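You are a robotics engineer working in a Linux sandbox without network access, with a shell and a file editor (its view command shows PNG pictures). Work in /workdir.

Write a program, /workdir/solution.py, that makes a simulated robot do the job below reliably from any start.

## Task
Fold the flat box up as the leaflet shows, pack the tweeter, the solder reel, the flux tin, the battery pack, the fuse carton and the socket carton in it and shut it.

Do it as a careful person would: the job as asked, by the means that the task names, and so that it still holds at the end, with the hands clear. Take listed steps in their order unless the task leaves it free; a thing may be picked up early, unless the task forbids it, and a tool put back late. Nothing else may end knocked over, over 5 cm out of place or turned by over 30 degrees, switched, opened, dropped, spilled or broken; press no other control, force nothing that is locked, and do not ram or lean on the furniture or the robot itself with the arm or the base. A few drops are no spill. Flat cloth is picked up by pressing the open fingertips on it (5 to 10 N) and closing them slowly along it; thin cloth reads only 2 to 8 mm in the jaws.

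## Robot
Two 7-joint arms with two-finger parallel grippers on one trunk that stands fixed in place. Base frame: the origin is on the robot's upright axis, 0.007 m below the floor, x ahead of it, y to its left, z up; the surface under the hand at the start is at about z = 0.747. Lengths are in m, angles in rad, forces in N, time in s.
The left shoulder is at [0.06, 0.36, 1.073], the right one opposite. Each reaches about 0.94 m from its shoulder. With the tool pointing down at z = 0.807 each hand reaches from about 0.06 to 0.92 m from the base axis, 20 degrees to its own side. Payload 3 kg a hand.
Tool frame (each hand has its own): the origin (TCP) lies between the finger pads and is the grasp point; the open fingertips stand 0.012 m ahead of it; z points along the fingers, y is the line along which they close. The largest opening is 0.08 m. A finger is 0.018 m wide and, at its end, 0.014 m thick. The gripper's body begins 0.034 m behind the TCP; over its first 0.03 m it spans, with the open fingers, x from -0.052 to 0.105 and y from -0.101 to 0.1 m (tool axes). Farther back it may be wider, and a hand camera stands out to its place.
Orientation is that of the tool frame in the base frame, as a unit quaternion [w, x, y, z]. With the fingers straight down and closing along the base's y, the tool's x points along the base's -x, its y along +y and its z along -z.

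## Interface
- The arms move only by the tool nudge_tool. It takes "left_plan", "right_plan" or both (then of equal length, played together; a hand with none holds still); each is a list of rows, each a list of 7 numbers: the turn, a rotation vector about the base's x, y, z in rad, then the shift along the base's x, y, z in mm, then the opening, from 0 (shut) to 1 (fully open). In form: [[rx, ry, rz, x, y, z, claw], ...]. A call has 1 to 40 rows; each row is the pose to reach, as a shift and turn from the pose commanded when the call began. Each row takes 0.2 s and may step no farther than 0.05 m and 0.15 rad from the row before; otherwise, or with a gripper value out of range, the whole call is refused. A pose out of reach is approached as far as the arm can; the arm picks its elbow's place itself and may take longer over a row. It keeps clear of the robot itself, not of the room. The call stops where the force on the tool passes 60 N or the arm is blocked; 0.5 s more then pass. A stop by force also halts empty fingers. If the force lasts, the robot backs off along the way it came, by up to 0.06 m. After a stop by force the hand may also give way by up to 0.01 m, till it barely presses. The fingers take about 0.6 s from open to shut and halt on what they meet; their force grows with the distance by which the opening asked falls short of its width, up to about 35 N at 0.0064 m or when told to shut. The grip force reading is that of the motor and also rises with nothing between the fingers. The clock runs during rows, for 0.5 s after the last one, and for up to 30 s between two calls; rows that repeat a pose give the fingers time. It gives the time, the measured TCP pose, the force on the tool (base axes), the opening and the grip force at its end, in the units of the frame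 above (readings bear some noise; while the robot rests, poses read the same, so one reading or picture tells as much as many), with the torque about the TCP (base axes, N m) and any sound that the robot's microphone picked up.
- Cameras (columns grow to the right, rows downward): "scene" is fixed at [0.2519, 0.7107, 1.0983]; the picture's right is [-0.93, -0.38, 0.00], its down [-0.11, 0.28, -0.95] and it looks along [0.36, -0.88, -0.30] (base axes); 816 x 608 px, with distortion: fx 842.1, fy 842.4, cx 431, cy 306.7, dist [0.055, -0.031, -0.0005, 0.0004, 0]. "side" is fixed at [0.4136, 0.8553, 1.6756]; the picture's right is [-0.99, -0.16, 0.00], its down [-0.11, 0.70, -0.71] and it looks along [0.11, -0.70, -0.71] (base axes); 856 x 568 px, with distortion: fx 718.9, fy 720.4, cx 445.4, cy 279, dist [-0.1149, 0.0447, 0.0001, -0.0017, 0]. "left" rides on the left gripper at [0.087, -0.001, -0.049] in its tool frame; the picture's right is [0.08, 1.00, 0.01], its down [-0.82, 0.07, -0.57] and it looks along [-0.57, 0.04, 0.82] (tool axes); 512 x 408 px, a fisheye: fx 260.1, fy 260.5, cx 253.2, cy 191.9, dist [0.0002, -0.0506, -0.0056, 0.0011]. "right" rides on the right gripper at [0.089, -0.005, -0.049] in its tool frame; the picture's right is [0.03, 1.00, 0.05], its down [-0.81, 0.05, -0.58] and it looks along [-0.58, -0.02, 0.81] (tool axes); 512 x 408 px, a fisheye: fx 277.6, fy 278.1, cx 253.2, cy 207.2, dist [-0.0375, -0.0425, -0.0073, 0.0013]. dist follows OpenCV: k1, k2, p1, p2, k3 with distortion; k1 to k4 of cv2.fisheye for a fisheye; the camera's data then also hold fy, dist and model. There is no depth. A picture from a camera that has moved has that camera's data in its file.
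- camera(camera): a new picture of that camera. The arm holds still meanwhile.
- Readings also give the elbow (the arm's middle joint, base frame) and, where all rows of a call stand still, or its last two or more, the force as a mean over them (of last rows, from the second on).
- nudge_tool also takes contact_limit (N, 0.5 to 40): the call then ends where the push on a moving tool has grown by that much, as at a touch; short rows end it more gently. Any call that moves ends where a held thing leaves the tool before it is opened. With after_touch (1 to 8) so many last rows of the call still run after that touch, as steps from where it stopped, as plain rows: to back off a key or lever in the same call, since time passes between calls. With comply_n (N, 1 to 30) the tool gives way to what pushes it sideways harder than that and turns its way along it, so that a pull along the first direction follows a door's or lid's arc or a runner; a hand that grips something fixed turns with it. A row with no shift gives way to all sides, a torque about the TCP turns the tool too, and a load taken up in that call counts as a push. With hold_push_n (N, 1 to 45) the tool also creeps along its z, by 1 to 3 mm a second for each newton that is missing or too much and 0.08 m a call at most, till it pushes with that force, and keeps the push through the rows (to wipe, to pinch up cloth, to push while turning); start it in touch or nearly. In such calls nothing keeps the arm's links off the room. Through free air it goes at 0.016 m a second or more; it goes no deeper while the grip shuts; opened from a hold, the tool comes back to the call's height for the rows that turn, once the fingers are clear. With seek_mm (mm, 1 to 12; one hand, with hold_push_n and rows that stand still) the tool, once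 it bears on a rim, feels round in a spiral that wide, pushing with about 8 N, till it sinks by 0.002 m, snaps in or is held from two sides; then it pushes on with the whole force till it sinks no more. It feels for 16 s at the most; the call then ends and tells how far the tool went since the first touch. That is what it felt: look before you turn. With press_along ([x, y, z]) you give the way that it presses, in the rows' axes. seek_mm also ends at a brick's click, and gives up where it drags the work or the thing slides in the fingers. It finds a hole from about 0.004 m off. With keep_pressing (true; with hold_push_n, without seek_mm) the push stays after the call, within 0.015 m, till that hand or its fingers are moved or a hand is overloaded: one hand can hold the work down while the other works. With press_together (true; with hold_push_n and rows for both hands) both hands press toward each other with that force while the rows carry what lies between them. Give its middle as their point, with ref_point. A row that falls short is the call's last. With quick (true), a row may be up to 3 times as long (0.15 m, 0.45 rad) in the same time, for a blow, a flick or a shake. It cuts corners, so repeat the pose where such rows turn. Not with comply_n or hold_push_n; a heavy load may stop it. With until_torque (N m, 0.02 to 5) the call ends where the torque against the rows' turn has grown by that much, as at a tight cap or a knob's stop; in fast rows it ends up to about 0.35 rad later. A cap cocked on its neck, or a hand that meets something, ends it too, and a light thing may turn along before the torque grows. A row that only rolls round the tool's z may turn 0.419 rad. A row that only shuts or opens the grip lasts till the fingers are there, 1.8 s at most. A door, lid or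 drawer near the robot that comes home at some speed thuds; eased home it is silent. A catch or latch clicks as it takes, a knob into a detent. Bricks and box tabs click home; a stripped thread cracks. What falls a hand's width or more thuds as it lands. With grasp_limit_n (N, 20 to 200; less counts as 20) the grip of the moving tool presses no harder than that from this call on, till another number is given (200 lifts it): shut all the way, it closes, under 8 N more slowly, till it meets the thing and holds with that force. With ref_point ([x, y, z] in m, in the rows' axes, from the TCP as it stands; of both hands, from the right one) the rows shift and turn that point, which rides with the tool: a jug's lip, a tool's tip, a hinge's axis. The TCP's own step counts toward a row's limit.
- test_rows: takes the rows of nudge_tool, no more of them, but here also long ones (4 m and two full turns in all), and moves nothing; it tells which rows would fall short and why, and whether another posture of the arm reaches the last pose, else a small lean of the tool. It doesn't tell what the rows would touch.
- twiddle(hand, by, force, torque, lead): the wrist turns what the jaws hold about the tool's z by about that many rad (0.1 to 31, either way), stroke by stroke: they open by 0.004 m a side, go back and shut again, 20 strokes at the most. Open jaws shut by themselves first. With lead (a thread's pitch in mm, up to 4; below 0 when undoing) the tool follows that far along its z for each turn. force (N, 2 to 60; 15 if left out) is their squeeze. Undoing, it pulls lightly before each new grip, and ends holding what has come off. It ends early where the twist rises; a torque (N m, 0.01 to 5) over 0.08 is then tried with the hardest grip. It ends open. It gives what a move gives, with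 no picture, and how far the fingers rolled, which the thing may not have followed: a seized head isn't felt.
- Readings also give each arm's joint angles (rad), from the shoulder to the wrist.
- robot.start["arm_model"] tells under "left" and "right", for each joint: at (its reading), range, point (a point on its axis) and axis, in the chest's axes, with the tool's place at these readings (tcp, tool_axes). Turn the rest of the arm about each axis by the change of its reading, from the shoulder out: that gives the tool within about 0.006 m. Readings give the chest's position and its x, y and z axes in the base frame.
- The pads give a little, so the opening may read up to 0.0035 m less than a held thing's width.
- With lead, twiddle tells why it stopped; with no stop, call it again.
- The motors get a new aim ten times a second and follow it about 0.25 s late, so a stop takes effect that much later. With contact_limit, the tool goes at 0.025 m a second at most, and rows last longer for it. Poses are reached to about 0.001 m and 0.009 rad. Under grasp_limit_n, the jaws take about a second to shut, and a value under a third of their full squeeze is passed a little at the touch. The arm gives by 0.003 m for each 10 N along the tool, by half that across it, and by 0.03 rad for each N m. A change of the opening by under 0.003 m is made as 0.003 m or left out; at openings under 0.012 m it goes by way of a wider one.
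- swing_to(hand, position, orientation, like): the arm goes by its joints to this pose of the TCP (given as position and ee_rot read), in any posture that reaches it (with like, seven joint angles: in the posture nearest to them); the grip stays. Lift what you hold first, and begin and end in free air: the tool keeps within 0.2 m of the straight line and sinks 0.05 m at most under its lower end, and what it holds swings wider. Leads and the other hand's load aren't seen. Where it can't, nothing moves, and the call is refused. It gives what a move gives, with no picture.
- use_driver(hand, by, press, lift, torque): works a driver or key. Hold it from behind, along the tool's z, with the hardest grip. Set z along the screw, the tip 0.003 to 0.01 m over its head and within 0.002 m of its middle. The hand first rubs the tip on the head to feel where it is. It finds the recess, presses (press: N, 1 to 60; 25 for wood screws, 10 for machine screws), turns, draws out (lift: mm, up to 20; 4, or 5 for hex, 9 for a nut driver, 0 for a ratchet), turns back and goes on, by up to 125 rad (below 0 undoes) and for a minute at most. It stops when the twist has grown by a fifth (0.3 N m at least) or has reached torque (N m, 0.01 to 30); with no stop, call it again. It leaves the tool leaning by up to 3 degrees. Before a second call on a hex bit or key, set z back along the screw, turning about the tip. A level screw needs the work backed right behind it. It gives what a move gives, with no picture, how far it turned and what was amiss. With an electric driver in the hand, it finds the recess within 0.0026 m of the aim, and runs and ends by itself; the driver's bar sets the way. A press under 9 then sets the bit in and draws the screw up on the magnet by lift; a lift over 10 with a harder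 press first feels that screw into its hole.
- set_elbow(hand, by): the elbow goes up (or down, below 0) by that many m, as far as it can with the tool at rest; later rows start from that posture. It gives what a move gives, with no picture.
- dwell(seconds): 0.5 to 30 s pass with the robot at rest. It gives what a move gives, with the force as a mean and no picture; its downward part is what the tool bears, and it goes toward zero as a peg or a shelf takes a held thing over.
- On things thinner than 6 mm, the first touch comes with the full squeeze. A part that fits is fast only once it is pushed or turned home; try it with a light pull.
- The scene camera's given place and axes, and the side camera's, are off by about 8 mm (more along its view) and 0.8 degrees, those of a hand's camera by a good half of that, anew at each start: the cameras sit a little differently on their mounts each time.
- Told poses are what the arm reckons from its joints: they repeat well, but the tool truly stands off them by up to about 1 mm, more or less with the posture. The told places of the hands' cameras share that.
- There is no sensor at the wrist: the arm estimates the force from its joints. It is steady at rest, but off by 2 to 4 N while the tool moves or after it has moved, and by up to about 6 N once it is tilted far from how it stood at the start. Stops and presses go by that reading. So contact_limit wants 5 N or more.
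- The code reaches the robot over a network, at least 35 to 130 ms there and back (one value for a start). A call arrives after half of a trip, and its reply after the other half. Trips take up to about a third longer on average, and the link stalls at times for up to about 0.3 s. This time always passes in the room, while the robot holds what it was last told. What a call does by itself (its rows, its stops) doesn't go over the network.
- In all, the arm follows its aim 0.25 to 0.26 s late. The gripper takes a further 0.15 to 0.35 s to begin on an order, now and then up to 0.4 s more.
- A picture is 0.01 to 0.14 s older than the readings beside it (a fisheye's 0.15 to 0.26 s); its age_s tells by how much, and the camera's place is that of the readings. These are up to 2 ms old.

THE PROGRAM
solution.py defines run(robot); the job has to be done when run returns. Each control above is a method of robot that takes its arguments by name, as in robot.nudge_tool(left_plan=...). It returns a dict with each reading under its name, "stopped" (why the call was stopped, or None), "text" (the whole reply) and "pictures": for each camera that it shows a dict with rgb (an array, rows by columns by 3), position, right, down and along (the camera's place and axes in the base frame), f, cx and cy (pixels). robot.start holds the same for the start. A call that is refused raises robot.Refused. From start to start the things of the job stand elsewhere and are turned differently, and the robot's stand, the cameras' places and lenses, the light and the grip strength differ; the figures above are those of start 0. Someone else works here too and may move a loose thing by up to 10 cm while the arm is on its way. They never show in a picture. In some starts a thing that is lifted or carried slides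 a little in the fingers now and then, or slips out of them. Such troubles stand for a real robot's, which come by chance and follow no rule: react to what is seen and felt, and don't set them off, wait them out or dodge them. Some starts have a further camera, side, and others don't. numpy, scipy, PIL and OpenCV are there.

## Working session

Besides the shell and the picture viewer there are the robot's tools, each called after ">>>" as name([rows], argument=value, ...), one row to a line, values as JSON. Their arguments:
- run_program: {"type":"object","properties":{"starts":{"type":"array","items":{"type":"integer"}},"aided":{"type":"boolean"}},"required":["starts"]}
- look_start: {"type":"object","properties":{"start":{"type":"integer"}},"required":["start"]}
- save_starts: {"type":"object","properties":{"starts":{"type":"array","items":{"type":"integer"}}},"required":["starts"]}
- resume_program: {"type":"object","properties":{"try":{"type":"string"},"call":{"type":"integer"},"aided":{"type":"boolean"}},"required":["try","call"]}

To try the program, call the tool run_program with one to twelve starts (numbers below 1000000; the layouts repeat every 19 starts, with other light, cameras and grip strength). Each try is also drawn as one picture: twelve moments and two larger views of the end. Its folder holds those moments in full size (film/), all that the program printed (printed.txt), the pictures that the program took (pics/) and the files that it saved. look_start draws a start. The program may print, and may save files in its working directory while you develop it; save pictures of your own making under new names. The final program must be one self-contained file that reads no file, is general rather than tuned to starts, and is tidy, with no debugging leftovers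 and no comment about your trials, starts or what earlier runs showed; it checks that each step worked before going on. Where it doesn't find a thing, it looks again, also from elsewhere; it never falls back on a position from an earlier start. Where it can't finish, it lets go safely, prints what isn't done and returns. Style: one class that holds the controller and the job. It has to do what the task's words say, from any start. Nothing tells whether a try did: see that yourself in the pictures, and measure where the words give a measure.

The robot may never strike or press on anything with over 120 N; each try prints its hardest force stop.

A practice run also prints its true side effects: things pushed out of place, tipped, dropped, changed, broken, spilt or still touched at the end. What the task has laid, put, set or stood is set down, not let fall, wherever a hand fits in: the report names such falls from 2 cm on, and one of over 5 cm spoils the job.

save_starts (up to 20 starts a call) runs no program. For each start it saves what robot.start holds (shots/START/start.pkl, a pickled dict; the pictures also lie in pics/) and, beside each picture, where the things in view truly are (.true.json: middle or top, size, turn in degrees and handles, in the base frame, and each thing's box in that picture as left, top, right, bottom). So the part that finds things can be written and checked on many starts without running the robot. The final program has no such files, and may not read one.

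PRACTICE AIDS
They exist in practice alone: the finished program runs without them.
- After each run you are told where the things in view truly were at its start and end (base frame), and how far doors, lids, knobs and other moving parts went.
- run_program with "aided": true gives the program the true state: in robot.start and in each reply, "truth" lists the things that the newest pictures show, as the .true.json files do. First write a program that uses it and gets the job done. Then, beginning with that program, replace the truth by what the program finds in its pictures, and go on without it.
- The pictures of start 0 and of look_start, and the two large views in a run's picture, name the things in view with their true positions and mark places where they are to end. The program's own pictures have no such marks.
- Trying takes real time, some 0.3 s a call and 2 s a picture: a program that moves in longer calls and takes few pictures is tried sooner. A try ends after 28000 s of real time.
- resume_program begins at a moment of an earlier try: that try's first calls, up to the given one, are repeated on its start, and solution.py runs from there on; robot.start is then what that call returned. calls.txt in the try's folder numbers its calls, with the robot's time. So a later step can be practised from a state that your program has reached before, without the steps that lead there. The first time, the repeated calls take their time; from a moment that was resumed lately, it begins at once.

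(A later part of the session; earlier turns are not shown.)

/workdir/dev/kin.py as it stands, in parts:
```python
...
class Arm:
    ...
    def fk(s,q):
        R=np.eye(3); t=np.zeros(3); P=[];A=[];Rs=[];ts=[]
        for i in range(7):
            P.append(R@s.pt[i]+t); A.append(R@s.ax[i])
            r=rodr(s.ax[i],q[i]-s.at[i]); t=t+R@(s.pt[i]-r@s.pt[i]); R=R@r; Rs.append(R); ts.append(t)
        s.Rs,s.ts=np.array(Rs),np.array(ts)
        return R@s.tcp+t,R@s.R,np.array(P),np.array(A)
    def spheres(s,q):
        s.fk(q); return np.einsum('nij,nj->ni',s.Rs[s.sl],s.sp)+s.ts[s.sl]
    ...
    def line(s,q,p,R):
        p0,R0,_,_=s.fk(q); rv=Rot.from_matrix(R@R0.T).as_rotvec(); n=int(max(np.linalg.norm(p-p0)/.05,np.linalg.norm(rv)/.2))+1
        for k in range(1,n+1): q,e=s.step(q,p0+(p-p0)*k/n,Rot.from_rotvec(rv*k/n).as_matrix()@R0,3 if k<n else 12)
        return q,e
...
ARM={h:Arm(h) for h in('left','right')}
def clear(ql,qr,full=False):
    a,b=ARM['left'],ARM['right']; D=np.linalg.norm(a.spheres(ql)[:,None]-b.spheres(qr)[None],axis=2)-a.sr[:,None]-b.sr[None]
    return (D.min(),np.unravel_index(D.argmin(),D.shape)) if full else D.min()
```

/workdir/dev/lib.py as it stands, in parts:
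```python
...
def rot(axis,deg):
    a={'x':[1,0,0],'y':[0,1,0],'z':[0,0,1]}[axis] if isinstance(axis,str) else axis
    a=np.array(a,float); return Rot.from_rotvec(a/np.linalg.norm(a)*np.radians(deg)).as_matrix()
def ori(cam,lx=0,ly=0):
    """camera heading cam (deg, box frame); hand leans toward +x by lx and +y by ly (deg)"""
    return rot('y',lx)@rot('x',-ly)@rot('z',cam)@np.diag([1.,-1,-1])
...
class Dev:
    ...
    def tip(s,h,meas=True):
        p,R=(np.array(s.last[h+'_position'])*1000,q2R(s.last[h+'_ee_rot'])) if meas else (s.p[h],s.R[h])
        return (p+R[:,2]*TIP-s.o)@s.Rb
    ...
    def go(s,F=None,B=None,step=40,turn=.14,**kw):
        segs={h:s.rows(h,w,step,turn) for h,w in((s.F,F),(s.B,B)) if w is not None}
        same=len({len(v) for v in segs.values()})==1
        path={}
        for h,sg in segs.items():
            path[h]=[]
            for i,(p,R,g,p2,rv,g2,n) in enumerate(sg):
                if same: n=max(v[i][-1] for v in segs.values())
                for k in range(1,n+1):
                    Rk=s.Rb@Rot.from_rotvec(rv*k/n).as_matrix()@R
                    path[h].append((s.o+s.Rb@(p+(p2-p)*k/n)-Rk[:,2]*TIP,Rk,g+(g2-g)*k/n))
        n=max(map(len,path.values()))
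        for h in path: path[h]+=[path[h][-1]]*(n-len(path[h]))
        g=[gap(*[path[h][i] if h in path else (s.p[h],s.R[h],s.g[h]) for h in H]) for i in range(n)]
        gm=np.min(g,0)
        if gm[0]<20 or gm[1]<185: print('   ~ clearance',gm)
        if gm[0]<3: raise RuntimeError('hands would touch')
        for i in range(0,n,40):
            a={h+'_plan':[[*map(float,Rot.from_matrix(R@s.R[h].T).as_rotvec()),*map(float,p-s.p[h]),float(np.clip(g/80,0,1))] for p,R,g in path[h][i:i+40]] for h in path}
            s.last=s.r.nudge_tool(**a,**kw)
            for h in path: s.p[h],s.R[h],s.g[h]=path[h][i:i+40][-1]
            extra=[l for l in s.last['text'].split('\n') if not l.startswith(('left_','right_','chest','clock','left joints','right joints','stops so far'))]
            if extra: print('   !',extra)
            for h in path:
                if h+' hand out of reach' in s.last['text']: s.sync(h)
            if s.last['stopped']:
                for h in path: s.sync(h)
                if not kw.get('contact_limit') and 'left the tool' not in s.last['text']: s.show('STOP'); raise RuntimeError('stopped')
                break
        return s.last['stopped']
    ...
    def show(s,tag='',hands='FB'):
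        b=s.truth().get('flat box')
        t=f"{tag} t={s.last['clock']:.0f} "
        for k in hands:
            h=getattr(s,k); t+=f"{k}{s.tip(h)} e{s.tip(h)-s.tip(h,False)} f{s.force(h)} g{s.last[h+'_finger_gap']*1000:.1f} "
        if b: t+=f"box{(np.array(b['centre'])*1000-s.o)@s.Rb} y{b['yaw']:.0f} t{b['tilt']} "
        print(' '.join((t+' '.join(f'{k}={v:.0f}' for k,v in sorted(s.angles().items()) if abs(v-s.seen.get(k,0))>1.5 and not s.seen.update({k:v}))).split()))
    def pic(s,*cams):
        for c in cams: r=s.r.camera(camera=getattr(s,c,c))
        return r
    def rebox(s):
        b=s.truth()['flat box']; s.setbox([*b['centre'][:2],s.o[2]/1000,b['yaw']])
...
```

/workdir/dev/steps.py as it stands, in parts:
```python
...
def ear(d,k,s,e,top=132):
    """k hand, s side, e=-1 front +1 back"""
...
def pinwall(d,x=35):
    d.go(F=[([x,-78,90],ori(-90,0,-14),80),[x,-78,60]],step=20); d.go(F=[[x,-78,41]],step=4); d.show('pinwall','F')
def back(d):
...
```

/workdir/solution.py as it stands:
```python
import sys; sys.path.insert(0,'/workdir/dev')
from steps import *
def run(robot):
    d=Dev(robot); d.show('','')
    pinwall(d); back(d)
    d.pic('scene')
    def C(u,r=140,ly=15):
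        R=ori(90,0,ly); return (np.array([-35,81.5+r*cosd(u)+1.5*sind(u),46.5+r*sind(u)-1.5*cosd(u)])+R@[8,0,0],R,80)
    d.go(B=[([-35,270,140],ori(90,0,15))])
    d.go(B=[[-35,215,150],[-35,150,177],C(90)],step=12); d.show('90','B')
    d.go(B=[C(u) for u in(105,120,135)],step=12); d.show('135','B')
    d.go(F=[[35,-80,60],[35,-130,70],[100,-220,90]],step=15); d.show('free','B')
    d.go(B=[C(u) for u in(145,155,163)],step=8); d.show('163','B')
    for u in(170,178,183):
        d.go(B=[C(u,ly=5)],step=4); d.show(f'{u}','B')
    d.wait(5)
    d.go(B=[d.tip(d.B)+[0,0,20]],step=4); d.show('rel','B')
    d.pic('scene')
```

```bash
cd /workdir; cat dev/cam.py dev/kin.py dev/cfg.py dev/p.sh dev/mont.py
```

```text
import numpy as np, cv2, json
def load(path):
    c=json.load(open(path+'.json')); c={k:(np.array(v,float) if isinstance(v,list) else v) for k,v in c.items()}
    c['rgb']=cv2.imread(path+'.png')[:,:,::-1].copy(); return c
def project(c,P):
    P=np.asarray(P,float); d=P-c['position']
    x,y,z=d@c['right'],d@c['down'],d@c['along']
    k=c['dist']
    if c['model']=='fisheye':
        r=np.hypot(x,y); th=np.arctan2(r,z); t2=th*th
        s=th*(1+t2*(k[0]+t2*(k[1]+t2*(k[2]+t2*k[3]))))/np.maximum(r,1e-9)
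        u,v=x*s,y*s; ok=th<1.2
    else:
        ok=z>0.02; z=np.maximum(z,.02); a,b=x/z,y/z; r2=a*a+b*b; ok&=r2<1
        s=1+r2*(k[0]+r2*(k[1]+r2*k[4]))
        u=a*s+2*k[2]*a*b+k[3]*(r2+2*a*a); v=b*s+k[2]*(r2+2*b*b)+2*k[3]*a*b
    return np.stack([np.where(ok,u*c['f']+c['cx'],-9),np.where(ok,v*c['fy']+c['cy'],-9)],-1)
def ortho(c,o,yaw,xr,yr,res):
    # picture right = local y, picture down = local x
    xs=np.arange(xr[0],xr[1],res); ys=np.arange(yr[0],yr[1],res)
    X,Y=np.meshgrid(xs,ys,indexing='ij'); cs,sn=np.cos(yaw),np.sin(yaw)
    P=np.stack([o[0]+cs*X-sn*Y,o[1]+sn*X+cs*Y,o[2]+0*X],-1)
    uv=project(c,P).astype(np.float32)
    return cv2.remap(c['rgb'],uv[...,0],uv[...,1],cv2.INTER_CUBIC)
def grid(im,xr,yr,res,step=.02):
    im=im.copy()
    for x in np.arange(np.ceil(xr[0]/step)*step,xr[1],step):
        i=int(round((x-xr[0])/res)); cv2.putText(im,f'{x*1000:.0f}',(0,i+4),0,.4,(255,255,0))
        for y in np.arange(np.ceil(yr[0]/step)*step,yr[1],step):
            j=int(round((y-yr[0])/res)); cv2.drawMarker(im,(j,i),(255,0,0),0,5)
    for y in np.arange(np.ceil(yr[0]/step)*step,yr[1],step):
        j=int(round((y-yr[0])/res)); cv2.putText(im,f'{y*1000:.0f}',(j-12,10),0,.4,(255,255,0))
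    return im
import numpy as np, pickle
from scipy.spatial.transform import Rotation as Rot
ST=pickle.load(open('/workdir/shots/0/start.pkl','rb'))
def rodr(a,t):
    K=np.array([[0,-a[2],a[1]],[a[2],0,-a[0]],[-a[1],a[0],0]]); return np.eye(3)+np.sin(t)*K+(1-np.cos(t))*K@K
class Arm:
    def __init__(s,h):
        m=ST['arm_model'][h]; c=np.array([0,0,1.073]); s.h=h
        s.at=np.array(m['at']); s.rng=np.array(m['range']); s.pt=np.array(m['point'])+c; s.ax=np.array(m['axis']); s.ax/=np.linalg.norm(s.ax,axis=1)[:,None]
        s.tcp=np.array(m['tcp'])+c; s.R=Rot.from_matrix(np.array(m['tool_axes']).T).as_matrix()
        W=s.pt[4]; z5=s.ax[4]*np.sign(s.ax[4]@(W-s.pt[3])); y5=-s.ax[5]*np.sign(s.ax[5][1]); tz=s.R[:,2]
        x6=s.pt[6]-W; x6-=tz*(x6@tz); x6/=np.linalg.norm(x6)
        S=[(3,s.pt[3]+y5*.05,.06),(3,s.pt[3]-y5*.05,.06),(4,W-z5*.3,.06),
           (4,W+y5*.055,.055),(4,W+y5*.078,.055),(4,W-z5*.22,.06),(4,W+y5*.05-z5*.18,.05),(4,W+y5*.08-z5*.13,.033),(4,W+y5*.09-z5*.08,.033),
           (5,W-y5*.0,.055),(5,W+x6*.088-tz*.04,.052),(5,W+x6*.088+tz*.01,.052)]
        T=lambda x,y,z:s.tcp+s.R@np.array([x,y,z])
        S+=[(6,T(0,0,-.135),.047),(6,T(0,.06,-.122),.03)]
        S+=[(6,T(0,y,z),r) for y in(-.075,-.04,0,.04,.075) for z,r in((-.085,.031),(-.058,.026))]
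        S+=[(6,T(.094,0,-.059),.02),(6,T(.06,0,-.08),.012),(6,T(0,0,-.02),.018),(6,T(0,0,0),.013)]
        s.sl=np.array([a for a,b,c in S]); s.sp=np.array([b for a,b,c in S]); s.sr=np.array([c for a,b,c in S])
    def fk(s,q):
        R=np.eye(3); t=np.zeros(3); P=[];A=[];Rs=[];ts=[]
        for i in range(7):
            P.append(R@s.pt[i]+t); A.append(R@s.ax[i])
            r=rodr(s.ax[i],q[i]-s.at[i]); t=t+R@(s.pt[i]-r@s.pt[i]); R=R@r; Rs.append(R); ts.append(t)
        s.Rs,s.ts=np.array(Rs),np.array(ts)
        return R@s.tcp+t,R@s.R,np.array(P),np.array(A)
    def spheres(s,q):
        s.fk(q); return np.einsum('nij,nj->ni',s.Rs[s.sl],s.sp)+s.ts[s.sl]
    def step(s,q,p,R,it=6,pull=0.):
        q=q.copy()
        for _ in range(it):
            p0,R0,P,A=s.fk(q); e=np.r_[p-p0,.3*Rot.from_matrix(R@R0.T).as_rotvec()]
            if np.linalg.norm(e)<2e-4: break
            J=np.vstack([np.cross(A,p0-P).T,.3*A.T]); 
            dq=J.T@np.linalg.solve(J@J.T+1e-4*np.eye(6),e)
            lim=(q+dq<s.rng[:,0])|(q+dq>s.rng[:,1])
            if lim.any(): J[:,lim]=0; dq=J.T@np.linalg.solve(J@J.T+1e-4*np.eye(6),e)
            q=np.clip(q+dq*min(1,.3/np.abs(dq).max()),s.rng[:,0],s.rng[:,1])
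        return q,np.linalg.norm(e)
    def line(s,q,p,R):
        p0,R0,_,_=s.fk(q); rv=Rot.from_matrix(R@R0.T).as_rotvec(); n=int(max(np.linalg.norm(p-p0)/.05,np.linalg.norm(rv)/.2))+1
        for k in range(1,n+1): q,e=s.step(q,p0+(p-p0)*k/n,Rot.from_rotvec(rv*k/n).as_matrix()@R0,3 if k<n else 12)
        return q,e
    def margin(s,q): return min((q-s.rng[:,0]).min(),(s.rng[:,1]-q).min())
ARM={h:Arm(h) for h in('left','right')}
def clear(ql,qr,full=False):
    a,b=ARM['left'],ARM['right']; D=np.linalg.norm(a.spheres(ql)[:,None]-b.spheres(qr)[None],axis=2)-a.sr[:,None]-b.sr[None]
    return (D.min(),np.unravel_index(D.argmin(),D.shape)) if full else D.min()
import sys; sys.path.insert(0,'/workdir/dev')
from kin import *
from lib import *
def segs(h,q):
    p,R,P,A=ARM[h].fk(np.array(q)); t=np.linspace(0,1,15)[:,None]
    return [a+(b-a)*t for a,b in((P[3],P[4]),(P[4],P[6]),(P[6],p))]
HOME={'left':np.array([.1,0,.1,2.2,0,.9,.2]),'right':np.array([.1,0,.1,2.2,0,.9,.2])}
OUT={'left':np.array([-.35,.1,.6,2.2,0,.9,.2]),'right':np.array([-.35,.1,.6,2.2,0,.9,.2])}
def check(F,B,box=(.5,.05,.74,180),home=HOME,tag=''):
    o=np.array(box[:3]); Rb=rot('z',box[3]); hs=('left','right') if Rb[1,1]<0 else('right','left'); q={};err=0
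    for h,(p,R) in zip(hs,(F,B)):
        a=ARM[h]; q[h],e=a.line(home[h],o+Rb@(np.array(p)-R[:,2]*12)/1000,Rb@R); err=max(err,e)
    a,b=ARM['left'],ARM['right']; D=np.linalg.norm(a.spheres(q['left'])[:,None]-b.spheres(q['right'])[None],axis=2)-a.sr[:,None]-b.sr[None]
    r=np.array([np.linalg.norm(u[:,None]-v[None],axis=2).min() for u in segs('left',q['left']) for v in segs('right',q['right'])])*1000
    return dict(hand=round(D[13:,13:].min()*1000),link=round(min(D[:13].min(),D[:,:13].min())*1000),ww=round(r[4]),wf=round(min(r[1],r[3])),jm=round(min(ARM[h].margin(q[h]) for h in hs),2).item(),err=round(err*1000))
#!/bin/bash
# printed text of the newest run, less its last 1900 bytes (the run's reply shows those)
d=$(ls -d /workdir/runs/* | tail -1); head -c -1900 $d/printed.txt
import sys,glob,cv2,numpy as np
# mont.py out cols scale x0,y0,x1,y1 files...
out,cols,sc,box=sys.argv[1],int(sys.argv[2]),float(sys.argv[3]),sys.argv[4]
ims=[]
for f in sys.argv[5:]:
    im=cv2.imread(f)
    if box!='-': x0,y0,x1,y1=map(int,box.split(',')); im=im[y0:y1,x0:x1]
    im=cv2.resize(im,None,fx=sc,fy=sc,interpolation=cv2.INTER_CUBIC if sc>1 else cv2.INTER_AREA)
    cv2.putText(im,f.split('/')[-1][:-4],(3,14),0,.5,(0,255,255)); ims.append(im)
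h=max(i.shape[0] for i in ims); w=max(i.shape[1] for i in ims)
M=np.zeros((h*((len(ims)+cols-1)//cols),w*cols,3),np.uint8)
for k,im in enumerate(ims): M[k//cols*h:k//cols*h+im.shape[0],k%cols*w:k%cols*w+im.shape[1]]=im
cv2.imwrite(out,M)
```

View /workdir/start0/pics/000_side.png

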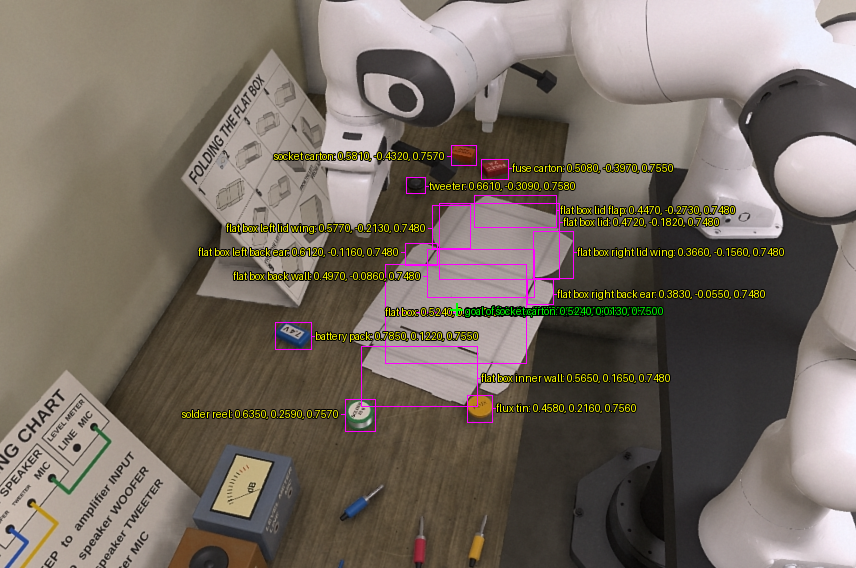

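```bash
cd /workdir; ls runs; ls runs/035_start3 runs/035_start3/*/; cat runs/034_start3/calls.txt | cut -c1-150 | tail -30; ls pics
```

```text
002_start0
004_start15
005_start15
006_start15
007_start15
008_start15
009_start15
010_start15
011_start15
012_start15
013_start15
014_start15
015_start3
016_start3
017_start3
018_start3
019_start3
020_start3
021_start3
022_start3
023_start3
024_start3
025_start3
026_start3
027_start3
028_start3
029_start3
030_start3
031_start3
032_start3
033_start3
034_start3
035_start3
runs/035_start3:
calls.txt
film
film.png
pics
printed.txt
solution.py

runs/035_start3/film/:
00_189s.png
01_200s.png
02_212s.png
03_212s.png
04_225s.png
05_238s.png
06_251s.png
07_267s.png
08_283s.png
09_283s.png
10_287s.png
11_296s.png

runs/035_start3/pics/:
169_scene.json
169_scene.png
88 189.2 s camera
89 189.2 s camera
90 191.4 s nudge_tool
91 192.8 s nudge_tool
92 195.1 s nudge_tool
93 197.9 s nudge_tool
94 199.0 s nudge_tool
95 200.1 s nudge_tool
96 201.3 s nudge_tool
97 205.0 s nudge_tool
98 206.4 s nudge_tool
99 209.1 s nudge_tool
100 211.9 s nudge_tool
101 213.0 s nudge_tool
102 214.2 s nudge_tool
103 215.3 s nudge_tool
104 218.9 s nudge_tool
105 222.8 s nudge_tool
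106 224.6 s nudge_tool
107 226.7 s nudge_tool
108 231.1 s nudge_tool
109 232.2 s nudge_tool
110 234.1 s nudge_tool
111 237.1 s nudge_tool
112 239.4 s nudge_tool
113 243.8 s nudge_tool
114 244.9 s nudge_tool
115 250.4 s dwell
116 254.4 s nudge_tool
117 254.4 s camera
```

View /workdir/runs/035_start3/film.png

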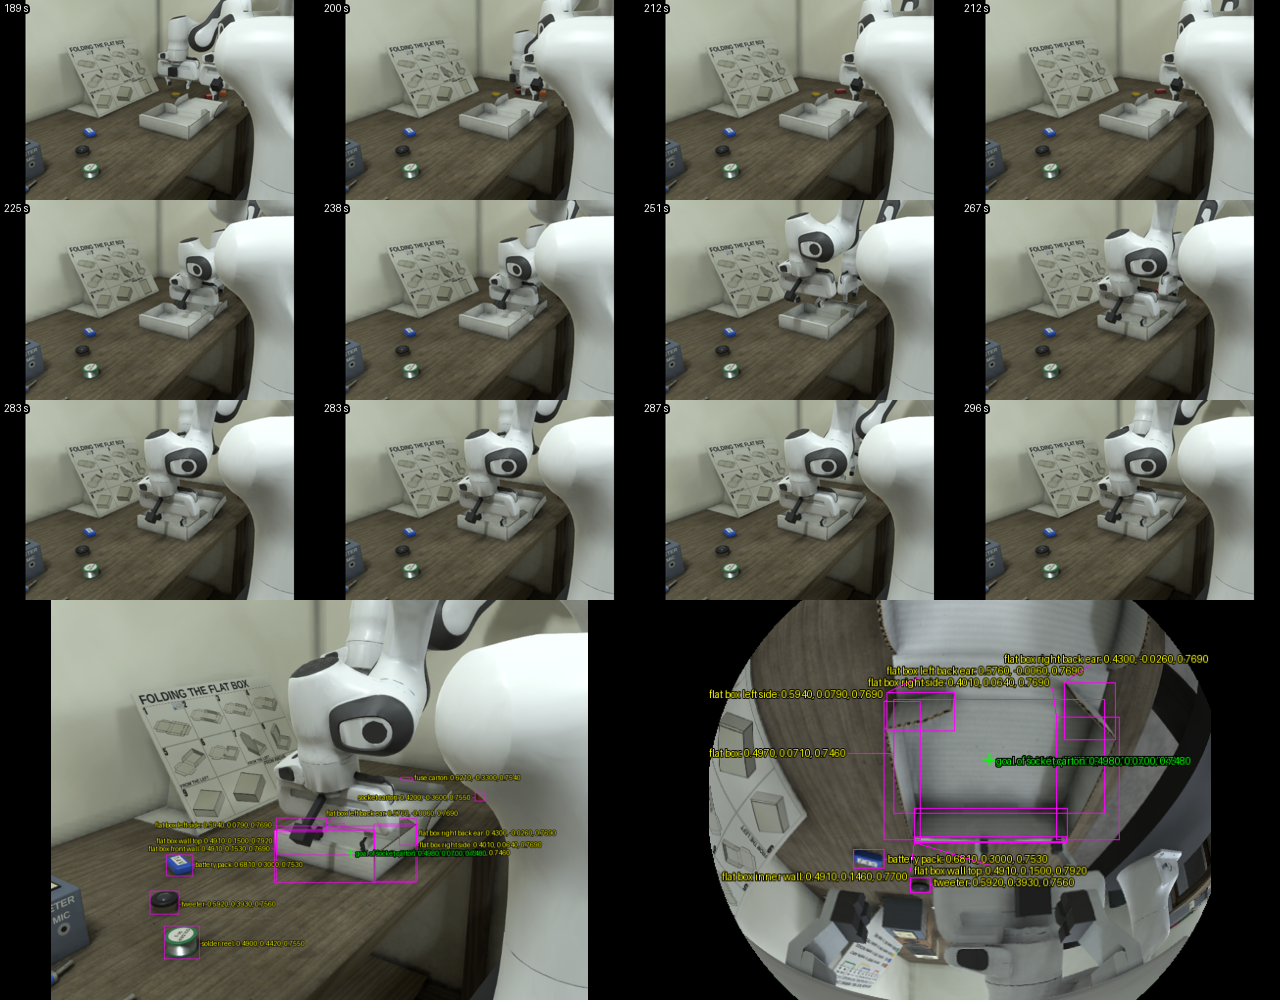

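```bash
cd /workdir; cat runs/035_start3/printed.txt; cat runs/034_start3/solution.py; cat runs/034_start3/printed.txt | tail -30;  cat runs/031_start3/solution.py; cat runs/032_start3/solution.py
```

```text
t=255 box[0. 0. 1.] y-175 t0 FLAP=96 FW=90 IW=99 LBE=78 LS=89 RFE=90 RS=89 WT=80
pinwall t=258 F[ 35.3 -78. 49. ] e[ 0.3 -0. 8. ] f[ 5.9 -1.6 21.6] g80.0 box[0. 0. 1.] y-175 t0 RBE=58
pre t=262 B[ -0.3 331.9 2.4] e[-0.3 2.9 -0.6] f[-2.2 6.7 -0.5] g79.2 box[-0.2 -2. 1. ] y-176 t0 FLAP=109 LW=94
cycle t=271 B[ -0.2 330.2 2.7] e[-0.2 1.2 -0.3] f[-0.5 4. -0.6] g79.4 box[-0.3 -4. 1. ] y-175 t0 FLAP=112 LID=2
arc30 t=273 B[ -0.3 303.2 85.9] e[-0.3 0.6 -0.6] f[-2.9 0.3 -1.2] g80.0 box[-0.3 -4. 2. ] y-175 t0 FLAP=96 LID=28
arc60 t=276 B[ -0. 230.1 158.6] e[-0. -0.4 -0. ] f[-0.3 -1.6 -1.4] g80.0 box[-0.3 -4. 1. ] y-175 t0 LID=11
arc96 t=278 B[ 0.4 111.9 184.1] e[0.4 0.5 0.2] f[ 0. 0.1 -0.9] g80.0 box[-0.3 -4. 1. ] y-175 t0
back t=287 box[-0.3 -4. 1. ] y-175 t0
90 t=294 B[-34.7 91.2 184.5] e[0.3 0.5 0.1] f[ 0.2 -0.8 -2.6] g80.0 box[-1.3 -3.9 1. ] y-175 t0
   ! ['the right forearm leant on something, up to 58 N', 'stopped in row 1 (right hand): the arm was blocked (forearm on something outside); the commanded pose is now the measured one']
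STOP t=296 F[ 33.1 -78.2 50.2] e[-1.9 -0.2 9.2] f[ 3.3 -1.1 3.9] g80.0 B[-35.7 90.1 185.2] e[0. 0. 0.] f[-0.1 -2.3 -2.8] g80.0 box[-0.3 -3. 1. ] y-175 t0
Traceback (most recent call last):
  File "solution.py", line 11, in run
    d.go(B=[C(u) for u in(105,120,135)],step=12); d.show('135','B')
    ~~~~^^^^^^^^^^^^^^^^^^^^^^^^^^^^^^^^^^^^^^^^
  File "/workdir/dev/lib.py", line 77, in go
    if not kw.get('contact_limit') and 'left the tool' not in s.last['text']: s.show('STOP'); raise RuntimeError('stopped')
                                                                                              ^^^^^^^^^^^^^^^^^^^^^^^^^^^^^
RuntimeError: stopped
import sys; sys.path.insert(0,'/workdir/dev')
from steps import *
def run(robot):
    d=Dev(robot); d.show('','')
    move_item(d,'B','fuse carton',(.62,-.33)); move_item(d,'B','socket carton',(.42,-.36))
    flap(d)
    d.pic('scene')
t=189 box[0. 0. 1.] y-176 t0 LBE=78 LW=94 RBE=58 RFE=90 RS=89
pre t=227 F[ -1.2 151.8 4.5] e[-1.2 1.8 13.5] f[ 9.1 -7.6 29. ] g80.0 B[ 0.1 370.1 1.7] e[ 0.1 4.6 -0.3] f[ 1.2 11.1 -3.1] g78.8 box[-1. 0.1 1. ] y-175 t0 FLAP=2 RW=85
cycle t=231 F[ -2.5 151.4 4.6] e[-2.5 1.4 13.6] f[ 6.5 -7.8 28.3] g80.0 B[ -0.3 368. 2.2] e[-0.3 2.5 0.2] f[-3.1 3.7 -2.9] g79.2 box[-2.1 -0.9 1. ] y-175 t0 FLAP=11
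arc20 t=232 F[ -2.5 151.3 4.8] e[-2.5 1.3 13.8] f[ 6.6 -8. 28.9] g80.0 B[ -0.6 366.9 6.5] e[-0.6 3.8 -1. ] f[-1.8 7.8 -4.9] g79.0 box[-2.1 -0.9 1. ] y-175 t0 FLAP=13
arc45 t=234 F[ -2.5 151.4 4.5] e[-2.5 1.4 13.5] f[ 6. -7.3 27.7] g80.0 B[ -0.7 356.3 22.5] e[-0.7 2.3 0.6] f[-2. 6.7 -1.7] g79.4 box[-2.1 -0.9 1. ] y-175 t0 FLAP=51
arc90 t=237 F[ -2.5 151.4 4.6] e[-2.5 1.4 13.6] f[ 6.3 -7.7 28.3] g80.0 B[ 0.1 327.4 32.7] e[ 0.1 1.3 -0.7] f[-2.2 4.2 -2.7] g79.6 box[-2.1 -0.9 1. ] y-175 t0 FLAP=103
150 t=239 F[ -2.5 151.4 4.5] e[-2.5 1.4 13.5] f[ 5.2 -6.9 27.2] g80.0 B[ 0.4 307.5 19. ] e[0.4 0.5 0.7] f[-0.6 2.8 -0.6] g79.6 box[-2.1 -0.9 1. ] y-175 t0 FLAP=148
   ~ clearance [ 19.2 204.9]
top t=245 B[ -0.5 302.7 11.9] e[-0.5 -0.6 1.4] f[-1.6 0.7 0.9] g80.0 box[-2.1 -1.9 1. ] y-175 t0 FLAP=162 FW=90 IW=99 LS=89 WT=80
flap t=254 box[-2.3 -4.8 1. ] y-175 t0 FLAP=96
import sys; sys.path.insert(0,'/workdir/dev')
from steps import *
def run(robot):
    d=Dev(robot); d.show()
    d.go(F=[([0,-40,90],ori(-90),80),[0,-40,14]],step=25); d.go(F=[[0,-40,-5]],step=4); d.show('pin','F')
    ear(d,'B',1,1); ear(d,'B',-1,1)
    d.go(F=[[0,-40,90]],B=[([-195,220,80],ori(90),80)])
    d.go(F=[[195,50,90]]); d.rebox()
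    pair(d,220,92,38,'wings'); d.rebox()
    d.go(F=[[195,0,120]])
    d.pic('scene','side')
import sys; sys.path.insert(0,'/workdir/dev')
from steps import *
def run(robot):
    d=Dev(robot); d.show('','')
    pair(d,220,92,38,'wings'); d.rebox()
    d.go(F=[[195,0,120]])
    d.pic('scene','side')
```

```bash
cd /workdir; cat > solution.py <<'E'
import sys; sys.path.insert(0,'/workdir/dev')
from steps import *
def el(d): print('  elbows',[np.round(d.last[h+'_elbow'],2).tolist() for h in H],[np.round(d.last[h+'_joint angles'],1).tolist() for h in H])
def run(robot):
    d=Dev(robot); d.show('',''); el(d)
    pinwall(d); el(d)
    ear(d,'B',1,1,150); el(d); ear(d,'B',-1,1,148); el(d)
    d.pic('scene')
    back(d); el(d)
    d.pic('scene')
E
```

```text
(no output)
```

>>> resume_program(try="034_start3", call=116, aided=true)

```text
start 3: the program ran to its end; ended at 316 s after 21 calls; force stops 0; side effects: spares roll is still touched; picture: runs/036_start3/film.png
truly, at the start (base frame, m): flat box middle [0.514, 0.082, 0.746], turned 175.0 degrees; tweeter middle [0.592, 0.393, 0.756], turned -35.0 degrees; flat box inside top [0.514, 0.08, 0.748], turned 175.0 degrees; solder reel middle [0.49, 0.442, 0.755], turned 116.0 degrees; flux tin middle [0.684, -0.208, 0.753], turned 71.0 degrees; battery pack middle [0.442, 0.356, 0.753], turned 163.0 degrees; fuse carton middle [0.537, -0.282, 0.754], turned 49.0 degrees; socket carton middle [0.517, -0.361, 0.755], turned 120.0 degrees; flat box left lid wing middle [0.605, -0.133, 0.746], turned to 0.0 degrees (shut 90.0, open 0.0); flat box lid flap middle [0.488, -0.215, 0.746], turned to 0.0 degrees (shut 90.0, open 0.0); flat box lid middle [0.496, -0.121, 0.746], turned to 0.0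 degrees (shut 90.0, open 0.0); flat box inner wall middle [0.528, 0.237, 0.746], turned to 0.0 degrees (shut 90.0, open 0.0); flat box right front ear middle [0.405, 0.199, 0.746], turned to -0.0 degrees (shut 90.0, open 0.0); flat box wall top middle [0.526, 0.211, 0.746], turned to -0.0 degrees (shut 90.0, open 0.0); flat box left back ear middle [0.624, -0.032, 0.746], turned to 0.0 degrees (shut 90.0, open 0.0); flat box front wall middle [0.524, 0.186, 0.746], turned to -0.0 degrees (shut 90.0, open 0.0)
truly, at the end (base frame, m): flat box middle [0.498, 0.072, 0.746], turned -175.0 degrees; tweeter middle [0.592, 0.393, 0.756], turned -35.0 degrees; flat box inside top [0.498, 0.07, 0.748], turned -175.0 degrees; solder reel middle [0.49, 0.442, 0.755], turned 116.0 degrees; flux tin middle [0.684, -0.208, 0.753], turned 71.0 degrees; battery pack middle [0.681, 0.3, 0.753], turned 163.0 degrees; fuse carton middle [0.621, -0.33, 0.754], turned 49.0 degrees; socket carton middle [0.42, -0.36, 0.755], turned 120.0 degrees; flat box wall top middle [0.491, 0.149, 0.792], turned to 80.0 degrees (shut 90.0, open 0.0); flat box inner wall middle [0.492, 0.146, 0.77], turned to 99.0 degrees (shut 90.0, open 0.0); flat box front wall middle [0.491, 0.153, 0.769], turned to 90.6 degrees (shut 90.0, open 0.0); flat box lid flap middle [0.514, -0.136, 0.894], turned to 96.5 degrees (shut 90.0, open 0.0); flat box right side middle [0.401, 0.064, 0.769], turned to 88.7 degrees (shut 90.0, open 0.0); flat box lid middle [0.511, -0.099, 0.827], turned to 15.0 degrees (shut 90.0, open 0.0); flat box left lid wing middle [0.601, -0.081, 0.841], turned to 93.7 degrees (shut 90.0, open 0.0); flat box left side middle [0.594, 0.08, 0.769], turned to 88.8 degrees (shut 90.0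, open 0.0)
truly, parts that move: flat box left lid wing turns from 90 (shut) to 0 (open) degrees: 0 at the start, 0 to 93.8 on the way, 93.7 at the end; flat box lid flap turns from 90 (shut) to 0 (open) degrees: 0 at the start, 0 to 111.5 on the way, 96.5 at the end; flat box lid turns from 90 (shut) to 0 (open) degrees: 0 at the start, 0 to 34.8 on the way, 15 at the end; flat box inner wall turns from 90 (shut) to 0 (open) degrees: 0 at the start, 0 to 99.2 on the way, 99 at the end; flat box right front ear turns from 90 (shut) to 0 (open) degrees: -0 at the start, -0 to -0 on the way, -0 at the end; flat box wall top turns from 90 (shut) to 0 (open) degrees: -0 at the start, -0 to 80 on the way, 80 at the end; flat box left back ear turns from 90 (shut) to 0 (open) degrees: 0 at the start, 0 to 156.7 on the way, 91 at the end; flat box front wall turns from 90 (shut) to 0 (open) degrees: -0 at the start, -0 to 90.6 on the way, 90.6 at the end
t=255 box[0. 0. 1.] y-175 t0 FLAP=96 FW=90 IW=99 LBE=78 LS=89 RBE=58 RS=89 WT=80
  elbows [[0.19, 0.26, 1.36], [0.21, -0.35, 1.36]] [[0.8, 0.3, -0.2, 2.4, 0.6, 0.4, -1.5], [-0.0, 0.2, 0.2, 2.5, -0.1, 0.4, 0.2]]
pinwall t=258 F[ 35.5 -78. 49. ] e[ 0.5 -0. 8. ] f[ 8. -1.5 21.6] g80.0 box[0. 0. 1.] y-175 t0
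  elbows [[0.2, 0.26, 1.35], [0.21, -0.35, 1.36]] [[0.7, 0.3, -0.1, 2.5, 1.0, 0.3, -1.9], [-0.0, 0.2, 0.2, 2.5, -0.1, 0.4, 0.2]]
-> t=272 box[0. 0. 1.] y-175 t0 RBE=89 RW=85
  elbows [[0.2, 0.26, 1.35], [0.24, -0.31, 1.34]] [[0.7, 0.3, -0.1, 2.5, 1.0, 0.3, -1.9], [0.0, 0.4, 0.6, 2.5, -0.2, 0.3, -0.9]]
-> t=284 box[0. 0. 1.] y-175 t0 LBE=91 LW=94
  elbows [[0.2, 0.26, 1.35], [0.3, -0.31, 1.29]] [[0.7, 0.3, -0.1, 2.5, 1.0, 0.3, -1.9], [0.0, 0.6, 0.5, 2.0, -0.2, 0.5, -1.0]]
pre t=291 B[ -0.6 331.8 2.5] e[-0.6 2.8 -0.5] f[-1.2 5.5 -2. ] g79.2 box[-0.3 -3. 1. ] y-175 t0 FLAP=109
cycle t=300 B[ -0.5 330. 2.8] e[-0.5 1. -0.2] f[-0.7 0.6 -0.9] g79.6 box[-1.3 -3.9 1. ] y-175 t0 FLAP=112 LID=2
arc30 t=302 B[ -0.5 303.7 86.9] e[-0.5 1.1 0.4] f[-1.6 0.2 0.3] g79.6 box[-1.3 -3.9 1. ] y-175 t0 FLAP=98 LID=18
arc60 t=304 B[ -0.3 231.2 158.4] e[-0.3 0.7 -0.2] f[-2.5 0.5 -1.4] g80.0 box[-0.3 -4. 1. ] y-175 t0 LID=32
arc96 t=307 B[ 0. 112.1 183.8] e[ 0. 0.7 -0.1] f[ 1. -0.3 -0.6] g80.0 box[-1.3 -3.9 1. ] y-175 t0 LID=35
back t=316 box[-1.3 -3.9 1. ] y-175 t0 LID=15
  elbows [[0.2, 0.26, 1.35], [0.19, -0.32, 1.37]] [[0.7, 0.3, -0.1, 2.5, 1.0, 0.3, -1.8], [0.3, 0.2, -0.0, 2.5, 0.0, 0.5, 0.2]]
```

```bash
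cd /workdir; ls runs/036_start3/pics runs/036_start3/film; python dev/mont.py dev/a.png 2 0.8 - runs/035_start3/film/11_296s.png runs/035_start3/pics/169_scene.png runs/036_start3/pics/*scene.png
```

```text
runs/036_start3/film:
00_251s.png
01_265s.png
02_265s.png
03_283s.png
04_285s.png
05_285s.png
06_300s.png
07_300s.png
08_316s.png
09_316s.png
10_316s.png
11_316s.png

runs/036_start3/pics:
169_scene.json
169_scene.png
181_scene.json
181_scene.png
```

View /workdir/dev/a.png

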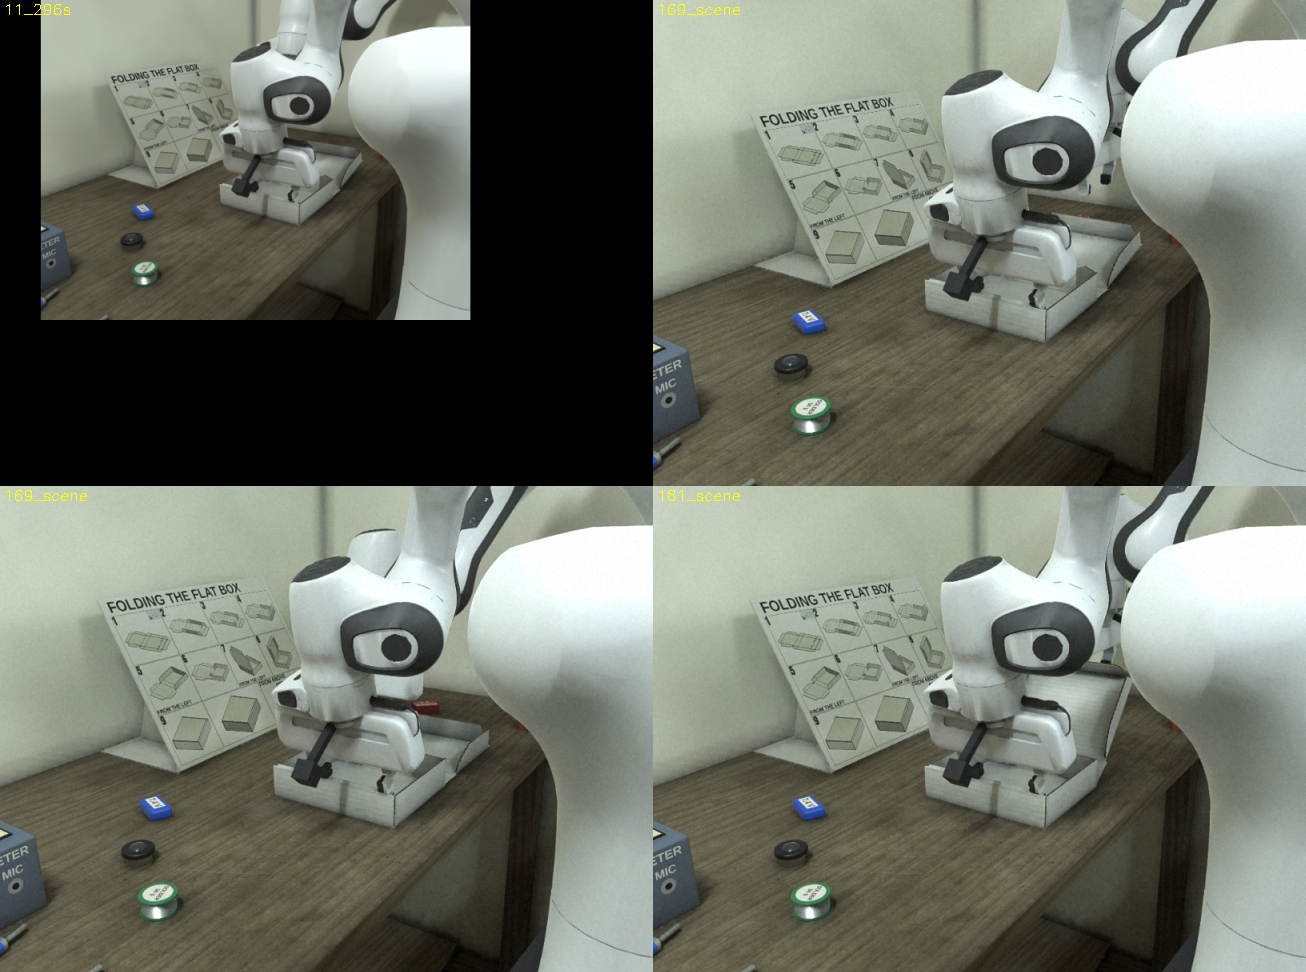

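```bash
cd /workdir; tail -3 runs/035_start3/calls.txt; tail -3 runs/036_start3/calls.txt; cat > solution.py <<'E'
import sys; sys.path.insert(0,'/workdir/dev')
from steps import *
def el(d): print('  elbows',[np.round(d.last[h+'_elbow'],2).tolist() for h in H],[np.round(d.last[h+'_joint angles'],3).tolist() for h in H])
def run(robot):
    d=Dev(robot); el(d)
    d.pic('side','scene')
E
```

```text
129 290.0 s nudge_tool
130 293.8 s nudge_tool
131 296.1 s nudge_tool
135 311.7 s dwell
136 315.9 s nudge_tool
137 315.9 s camera
```

>>> resume_program(try="035_start3", call=131, aided=true)

```text
start 3: the program ran to its end; ended at 296 s after 2 calls; force stops 0; side effects: spares roll is still touched; picture: runs/037_start3/film.png
truly, at the start (base frame, m): flat box middle [0.514, 0.082, 0.746], turned 175.0 degrees; tweeter middle [0.592, 0.393, 0.756], turned -35.0 degrees; flat box inside top [0.514, 0.08, 0.748], turned 175.0 degrees; solder reel middle [0.49, 0.442, 0.755], turned 116.0 degrees; flux tin middle [0.684, -0.208, 0.753], turned 71.0 degrees; battery pack middle [0.442, 0.356, 0.753], turned 163.0 degrees; fuse carton middle [0.537, -0.282, 0.754], turned 49.0 degrees; socket carton middle [0.517, -0.361, 0.755], turned 120.0 degrees; flat box left lid wing middle [0.605, -0.133, 0.746], turned to 0.0 degrees (shut 90.0, open 0.0); flat box lid flap middle [0.488, -0.215, 0.746], turned to 0.0 degrees (shut 90.0, open 0.0); flat box lid middle [0.496, -0.121, 0.746], turned to 0.0 degrees (shut 90.0, open 0.0); flat box inner wall middle [0.528, 0.237, 0.746], turned to 0.0 degrees (shut 90.0, open 0.0); flat box right front ear middle [0.405, 0.199, 0.746], turned to -0.0 degrees (shut 90.0, open 0.0); flat box wall top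 middle [0.526, 0.211, 0.746], turned to -0.0 degrees (shut 90.0, open 0.0); flat box left back ear middle [0.624, -0.032, 0.746], turned to 0.0 degrees (shut 90.0, open 0.0); flat box front wall middle [0.524, 0.186, 0.746], turned to -0.0 degrees (shut 90.0, open 0.0)
truly, at the end (base frame, m): flat box middle [0.497, 0.071, 0.746], turned -175.0 degrees; tweeter middle [0.592, 0.393, 0.756], turned -35.0 degrees; flat box inside top [0.498, 0.07, 0.748], turned -175.0 degrees; solder reel middle [0.49, 0.442, 0.755], turned 116.0 degrees; flux tin middle [0.684, -0.208, 0.753], turned 71.0 degrees; battery pack middle [0.681, 0.3, 0.753], turned 163.0 degrees; fuse carton middle [0.621, -0.33, 0.754], turned 49.0 degrees; socket carton middle [0.42, -0.36, 0.755], turned 120.0 degrees; flat box wall top middle [0.491, 0.15, 0.792], turned to 80.2 degrees (shut 90.0, open 0.0); flat box inner wall middle [0.491, 0.146, 0.77], turned to 98.7 degrees (shut 90.0, open 0.0); flat box front wall middle [0.491, 0.153, 0.769], turned to 89.4 degrees (shut 90.0, open 0.0); flat box right side middle [0.401, 0.064, 0.769], turned to 88.7 degrees (shut 90.0, open 0.0); flat box left side middle [0.594, 0.079, 0.769], turned to 88.8 degrees (shut 90.0, open 0.0); flat box left back ear middle [0.576, -0.006, 0.769], turned to 78.3 degrees (shut 90.0, open 0.0); flat box right back ear middle [0.43, -0.026, 0.769], turned to 58.0 degrees (shut 90.0, open 0.0); flat box back wall middle [0.506, -0.033, 0.746], turned to -0.0 degrees (shut 90.0, open 0.0)
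truly, parts that move: flat box left lid wing turns from 90 (shut) to 0 (open) degrees: 0 at the start, 0 to 93.8 on the way, 93.7 at the end; flat box lid flap turns from 90 (shut) to 0 (open) degrees: 0 at the start, 0 to 112.1 on the way, 96 at the end; flat box lid turns from 90 (shut) to 0 (open) degrees: 0 at the start, 0 to 27.6 on the way, 11.3 at the end; flat box inner wall turns from 90 (shut) to 0 (open) degrees: 0 at the start, 0 to 99.2 on the way, 98.7 at the end; flat box right front ear turns from 90 (shut) to 0 (open) degrees: -0 at the start, -0 to -0 on the way, -0 at the end; flat box wall top turns from 90 (shut) to 0 (open) degrees: -0 at the start, -0 to 80.2 on the way, 80.2 at the end; flat box left back ear turns from 90 (shut) to 0 (open) degrees: 0 at the start, 0 to 78.3 on the way, 78.3 at the end; flat box front wall turns from 90 (shut) to 0 (open) degrees: -0 at the start, -0 to 90.6 on the way, 89.4 at the end
  elbows [[0.2, 0.26, 1.35], [0.3, -0.45, 1.28]] [[0.674, 0.288, -0.115, 2.541, 0.949, 0.279, -1.833], [-0.672, 0.798, 1.319, 2.115, -0.782, 0.806, -0.595]]
```

```bash
cd /workdir
cat > /tmp/t.py <<'E'
import sys; sys.path.insert(0,'/workdir/dev')
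from cfg import *
np.set_printoptions(precision=2)
o=np.array([.498,.067,.745]); Rb=rot('z',-175)
a=ARM['right']; q=np.array([0.3,0.2,0,2.5,0,0.5,0.2])
for p,R in(([0,283,115],ori(0)),([-35,270,140],ori(90,0,15)),([-35,215,150],ori(90,0,15)),([-35,150,177],ori(90,0,15)),([-35,91,185],ori(90,0,15))):
    q,e=a.line(q,o+Rb@(np.array(p)-R[:,2]*12)/1000,Rb@R); print(q,a.fk(q)[2][3])
ql=np.array([0.674, 0.288, -0.115, 2.541, 0.949, 0.279, -1.833]); qr=np.array([-0.672, 0.798, 1.319, 2.115, -0.782, 0.806, -0.595])
print(ARM['left'].fk(ql)[2]); print(a.fk(qr)[2]); print(a.fk(q)[2]); print(clear(ql,qr),clear(ql,q)); print((a.spheres(qr)[:,1]-a.sr).min()); print(a.rng)
E
python /tmp/t.py; python dev/mont.py dev/a.png 1 1 - runs/037_start3/pics/*side.png
```

```text
[ 0.3   0.17 -0.    2.45  0.    0.52  0.22] [ 0.19 -0.32  1.37]
[-0.01  0.2   0.28  2.34  0.37  0.59 -1.71] [ 0.2  -0.34  1.37]
[ 0.06  0.2   0.31  2.31  0.35  0.59 -1.58] [ 0.2  -0.33  1.37]
[ 0.14  0.2   0.34  2.24  0.3   0.63 -1.42] [ 0.19 -0.31  1.37]
[ 0.22  0.25  0.36  2.16  0.24  0.64 -1.28] [ 0.2  -0.3   1.36]
[[0.06 0.36 1.07]
 [0.06 0.36 1.07]
 [0.13 0.3  1.38]
 [0.2  0.26 1.35]
 [0.37 0.17 1.01]
 [0.37 0.17 1.01]
 [0.46 0.17 0.9 ]]
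[[ 0.06 -0.36  1.07]
 [ 0.06 -0.36  1.07]
 [ 0.24 -0.5   1.29]
 [ 0.3  -0.45  1.28]
 [ 0.5  -0.15  1.12]
 [ 0.5  -0.15  1.12]
 [ 0.54 -0.05  1.04]]
[[ 0.06 -0.36  1.07]
 [ 0.06 -0.36  1.07]
 [ 0.14 -0.34  1.38]
 [ 0.2  -0.3   1.36]
 [ 0.46 -0.11  1.14]
 [ 0.46 -0.11  1.14]
 [ 0.54 -0.05  1.04]]
0.07552991034152093 0.07809026964524451
-0.5379458634574856
[[-2.86  2.86]
 [-1.73  1.73]
 [-2.86  2.86]
 [ 0.1   3.04]
 [-2.86  2.86]
 [-0.58  3.12]
 [-3.65  2.08]]
```

View /workdir/dev/a.png

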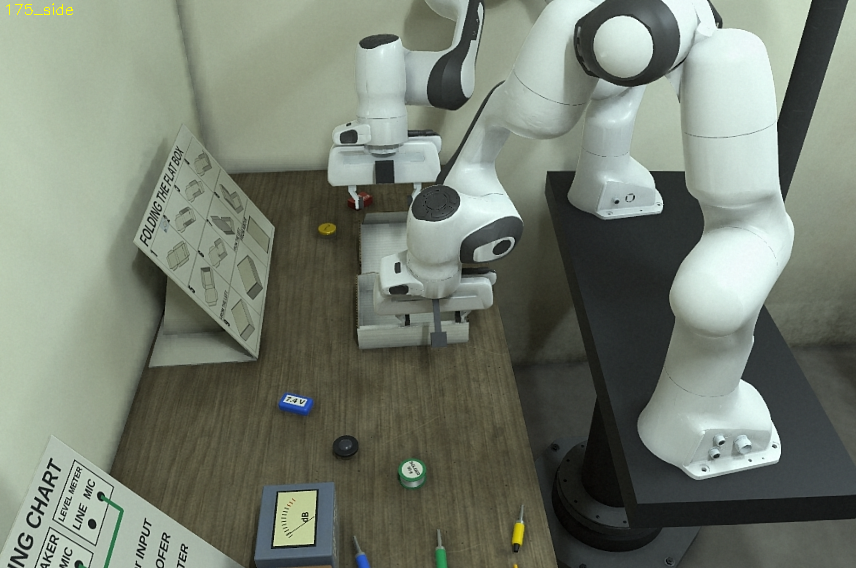

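```bash
cd /workdir; python - <<'E'
s=open('dev/lib.py').read()
s=s.replace("""            s.last=s.r.nudge_tool(**a,**kw)
""","""            q0=[s.last[h+'_joint angles'] for h in H]
            s.last=s.r.nudge_tool(**a,**kw)
            open('joints.txt','a').write(json.dumps([s.last['clock'],q0,[s.last[h+'_joint angles'] for h in H],a],default=lambda x:x.tolist())+'\\n')
            if s.last['right_elbow'][1]<-.39: print('   ~ elbow',s.last['right_elbow'])
""")
open('dev/lib.py','w').write(s)
E
cat >> dev/steps.py <<'E'
def pack(d,k,name,xy,rnd):
    t=d.items[name]; go=lambda w,**kw:d.go(**{k:w},**kw)
    p=(np.array(t['centre'])*1000-d.o)@d.Rb; q=xy
    a=0 if rnd else (t['yaw']-d.yaw+90)%180-90
    go([([p[0],p[1],200],ori(a),60),[p[0],p[1],40]]); go([[p[0],p[1],6]],step=10); go([(None,None,0)],grasp_limit_n=20)
    w=d.last[getattr(d,k)+'_finger_gap']*1000
    go([[p[0],p[1],200],([q[0],q[1]-20,200],ori(0)),[q[0],q[1]-20,90],[q[0],q[1],50]]); go([[q[0],q[1],9]],step=6); d.show(name,k); go([(None,None,w+7)],grasp_limit_n=200); go([[q[0],q[1],50],[q[0],q[1]-20,90],[q[0],q[1]-20,200]])
E
cat > solution.py <<'E'
import sys; sys.path.insert(0,'/workdir/dev')
from steps import *
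def run(robot):
    d=Dev(robot); d.items={t['name']:t for c in('scene','side') for t in robot.camera(camera=c)['truth']}
    d.go(F=[[35,-78,200]],B=[d.tip(d.B)+[0,40,0],[0,330,200]]); d.rebox()
    pack(d,'F','battery pack',(0,-22),0); pack(d,'F','tweeter',(0,34),1); pack(d,'F','solder reel',(50,34),1)
    d.go(F=[[0,-250,200]])
    pack(d,'B','fuse carton',(-57,-22),0); pack(d,'B','socket carton',(57,-22),0); pack(d,'B','flux tin',(-50,34),1)
    d.go(B=[[0,330,200]])
    d.pic('side')
E
```

```text
(no output)
```

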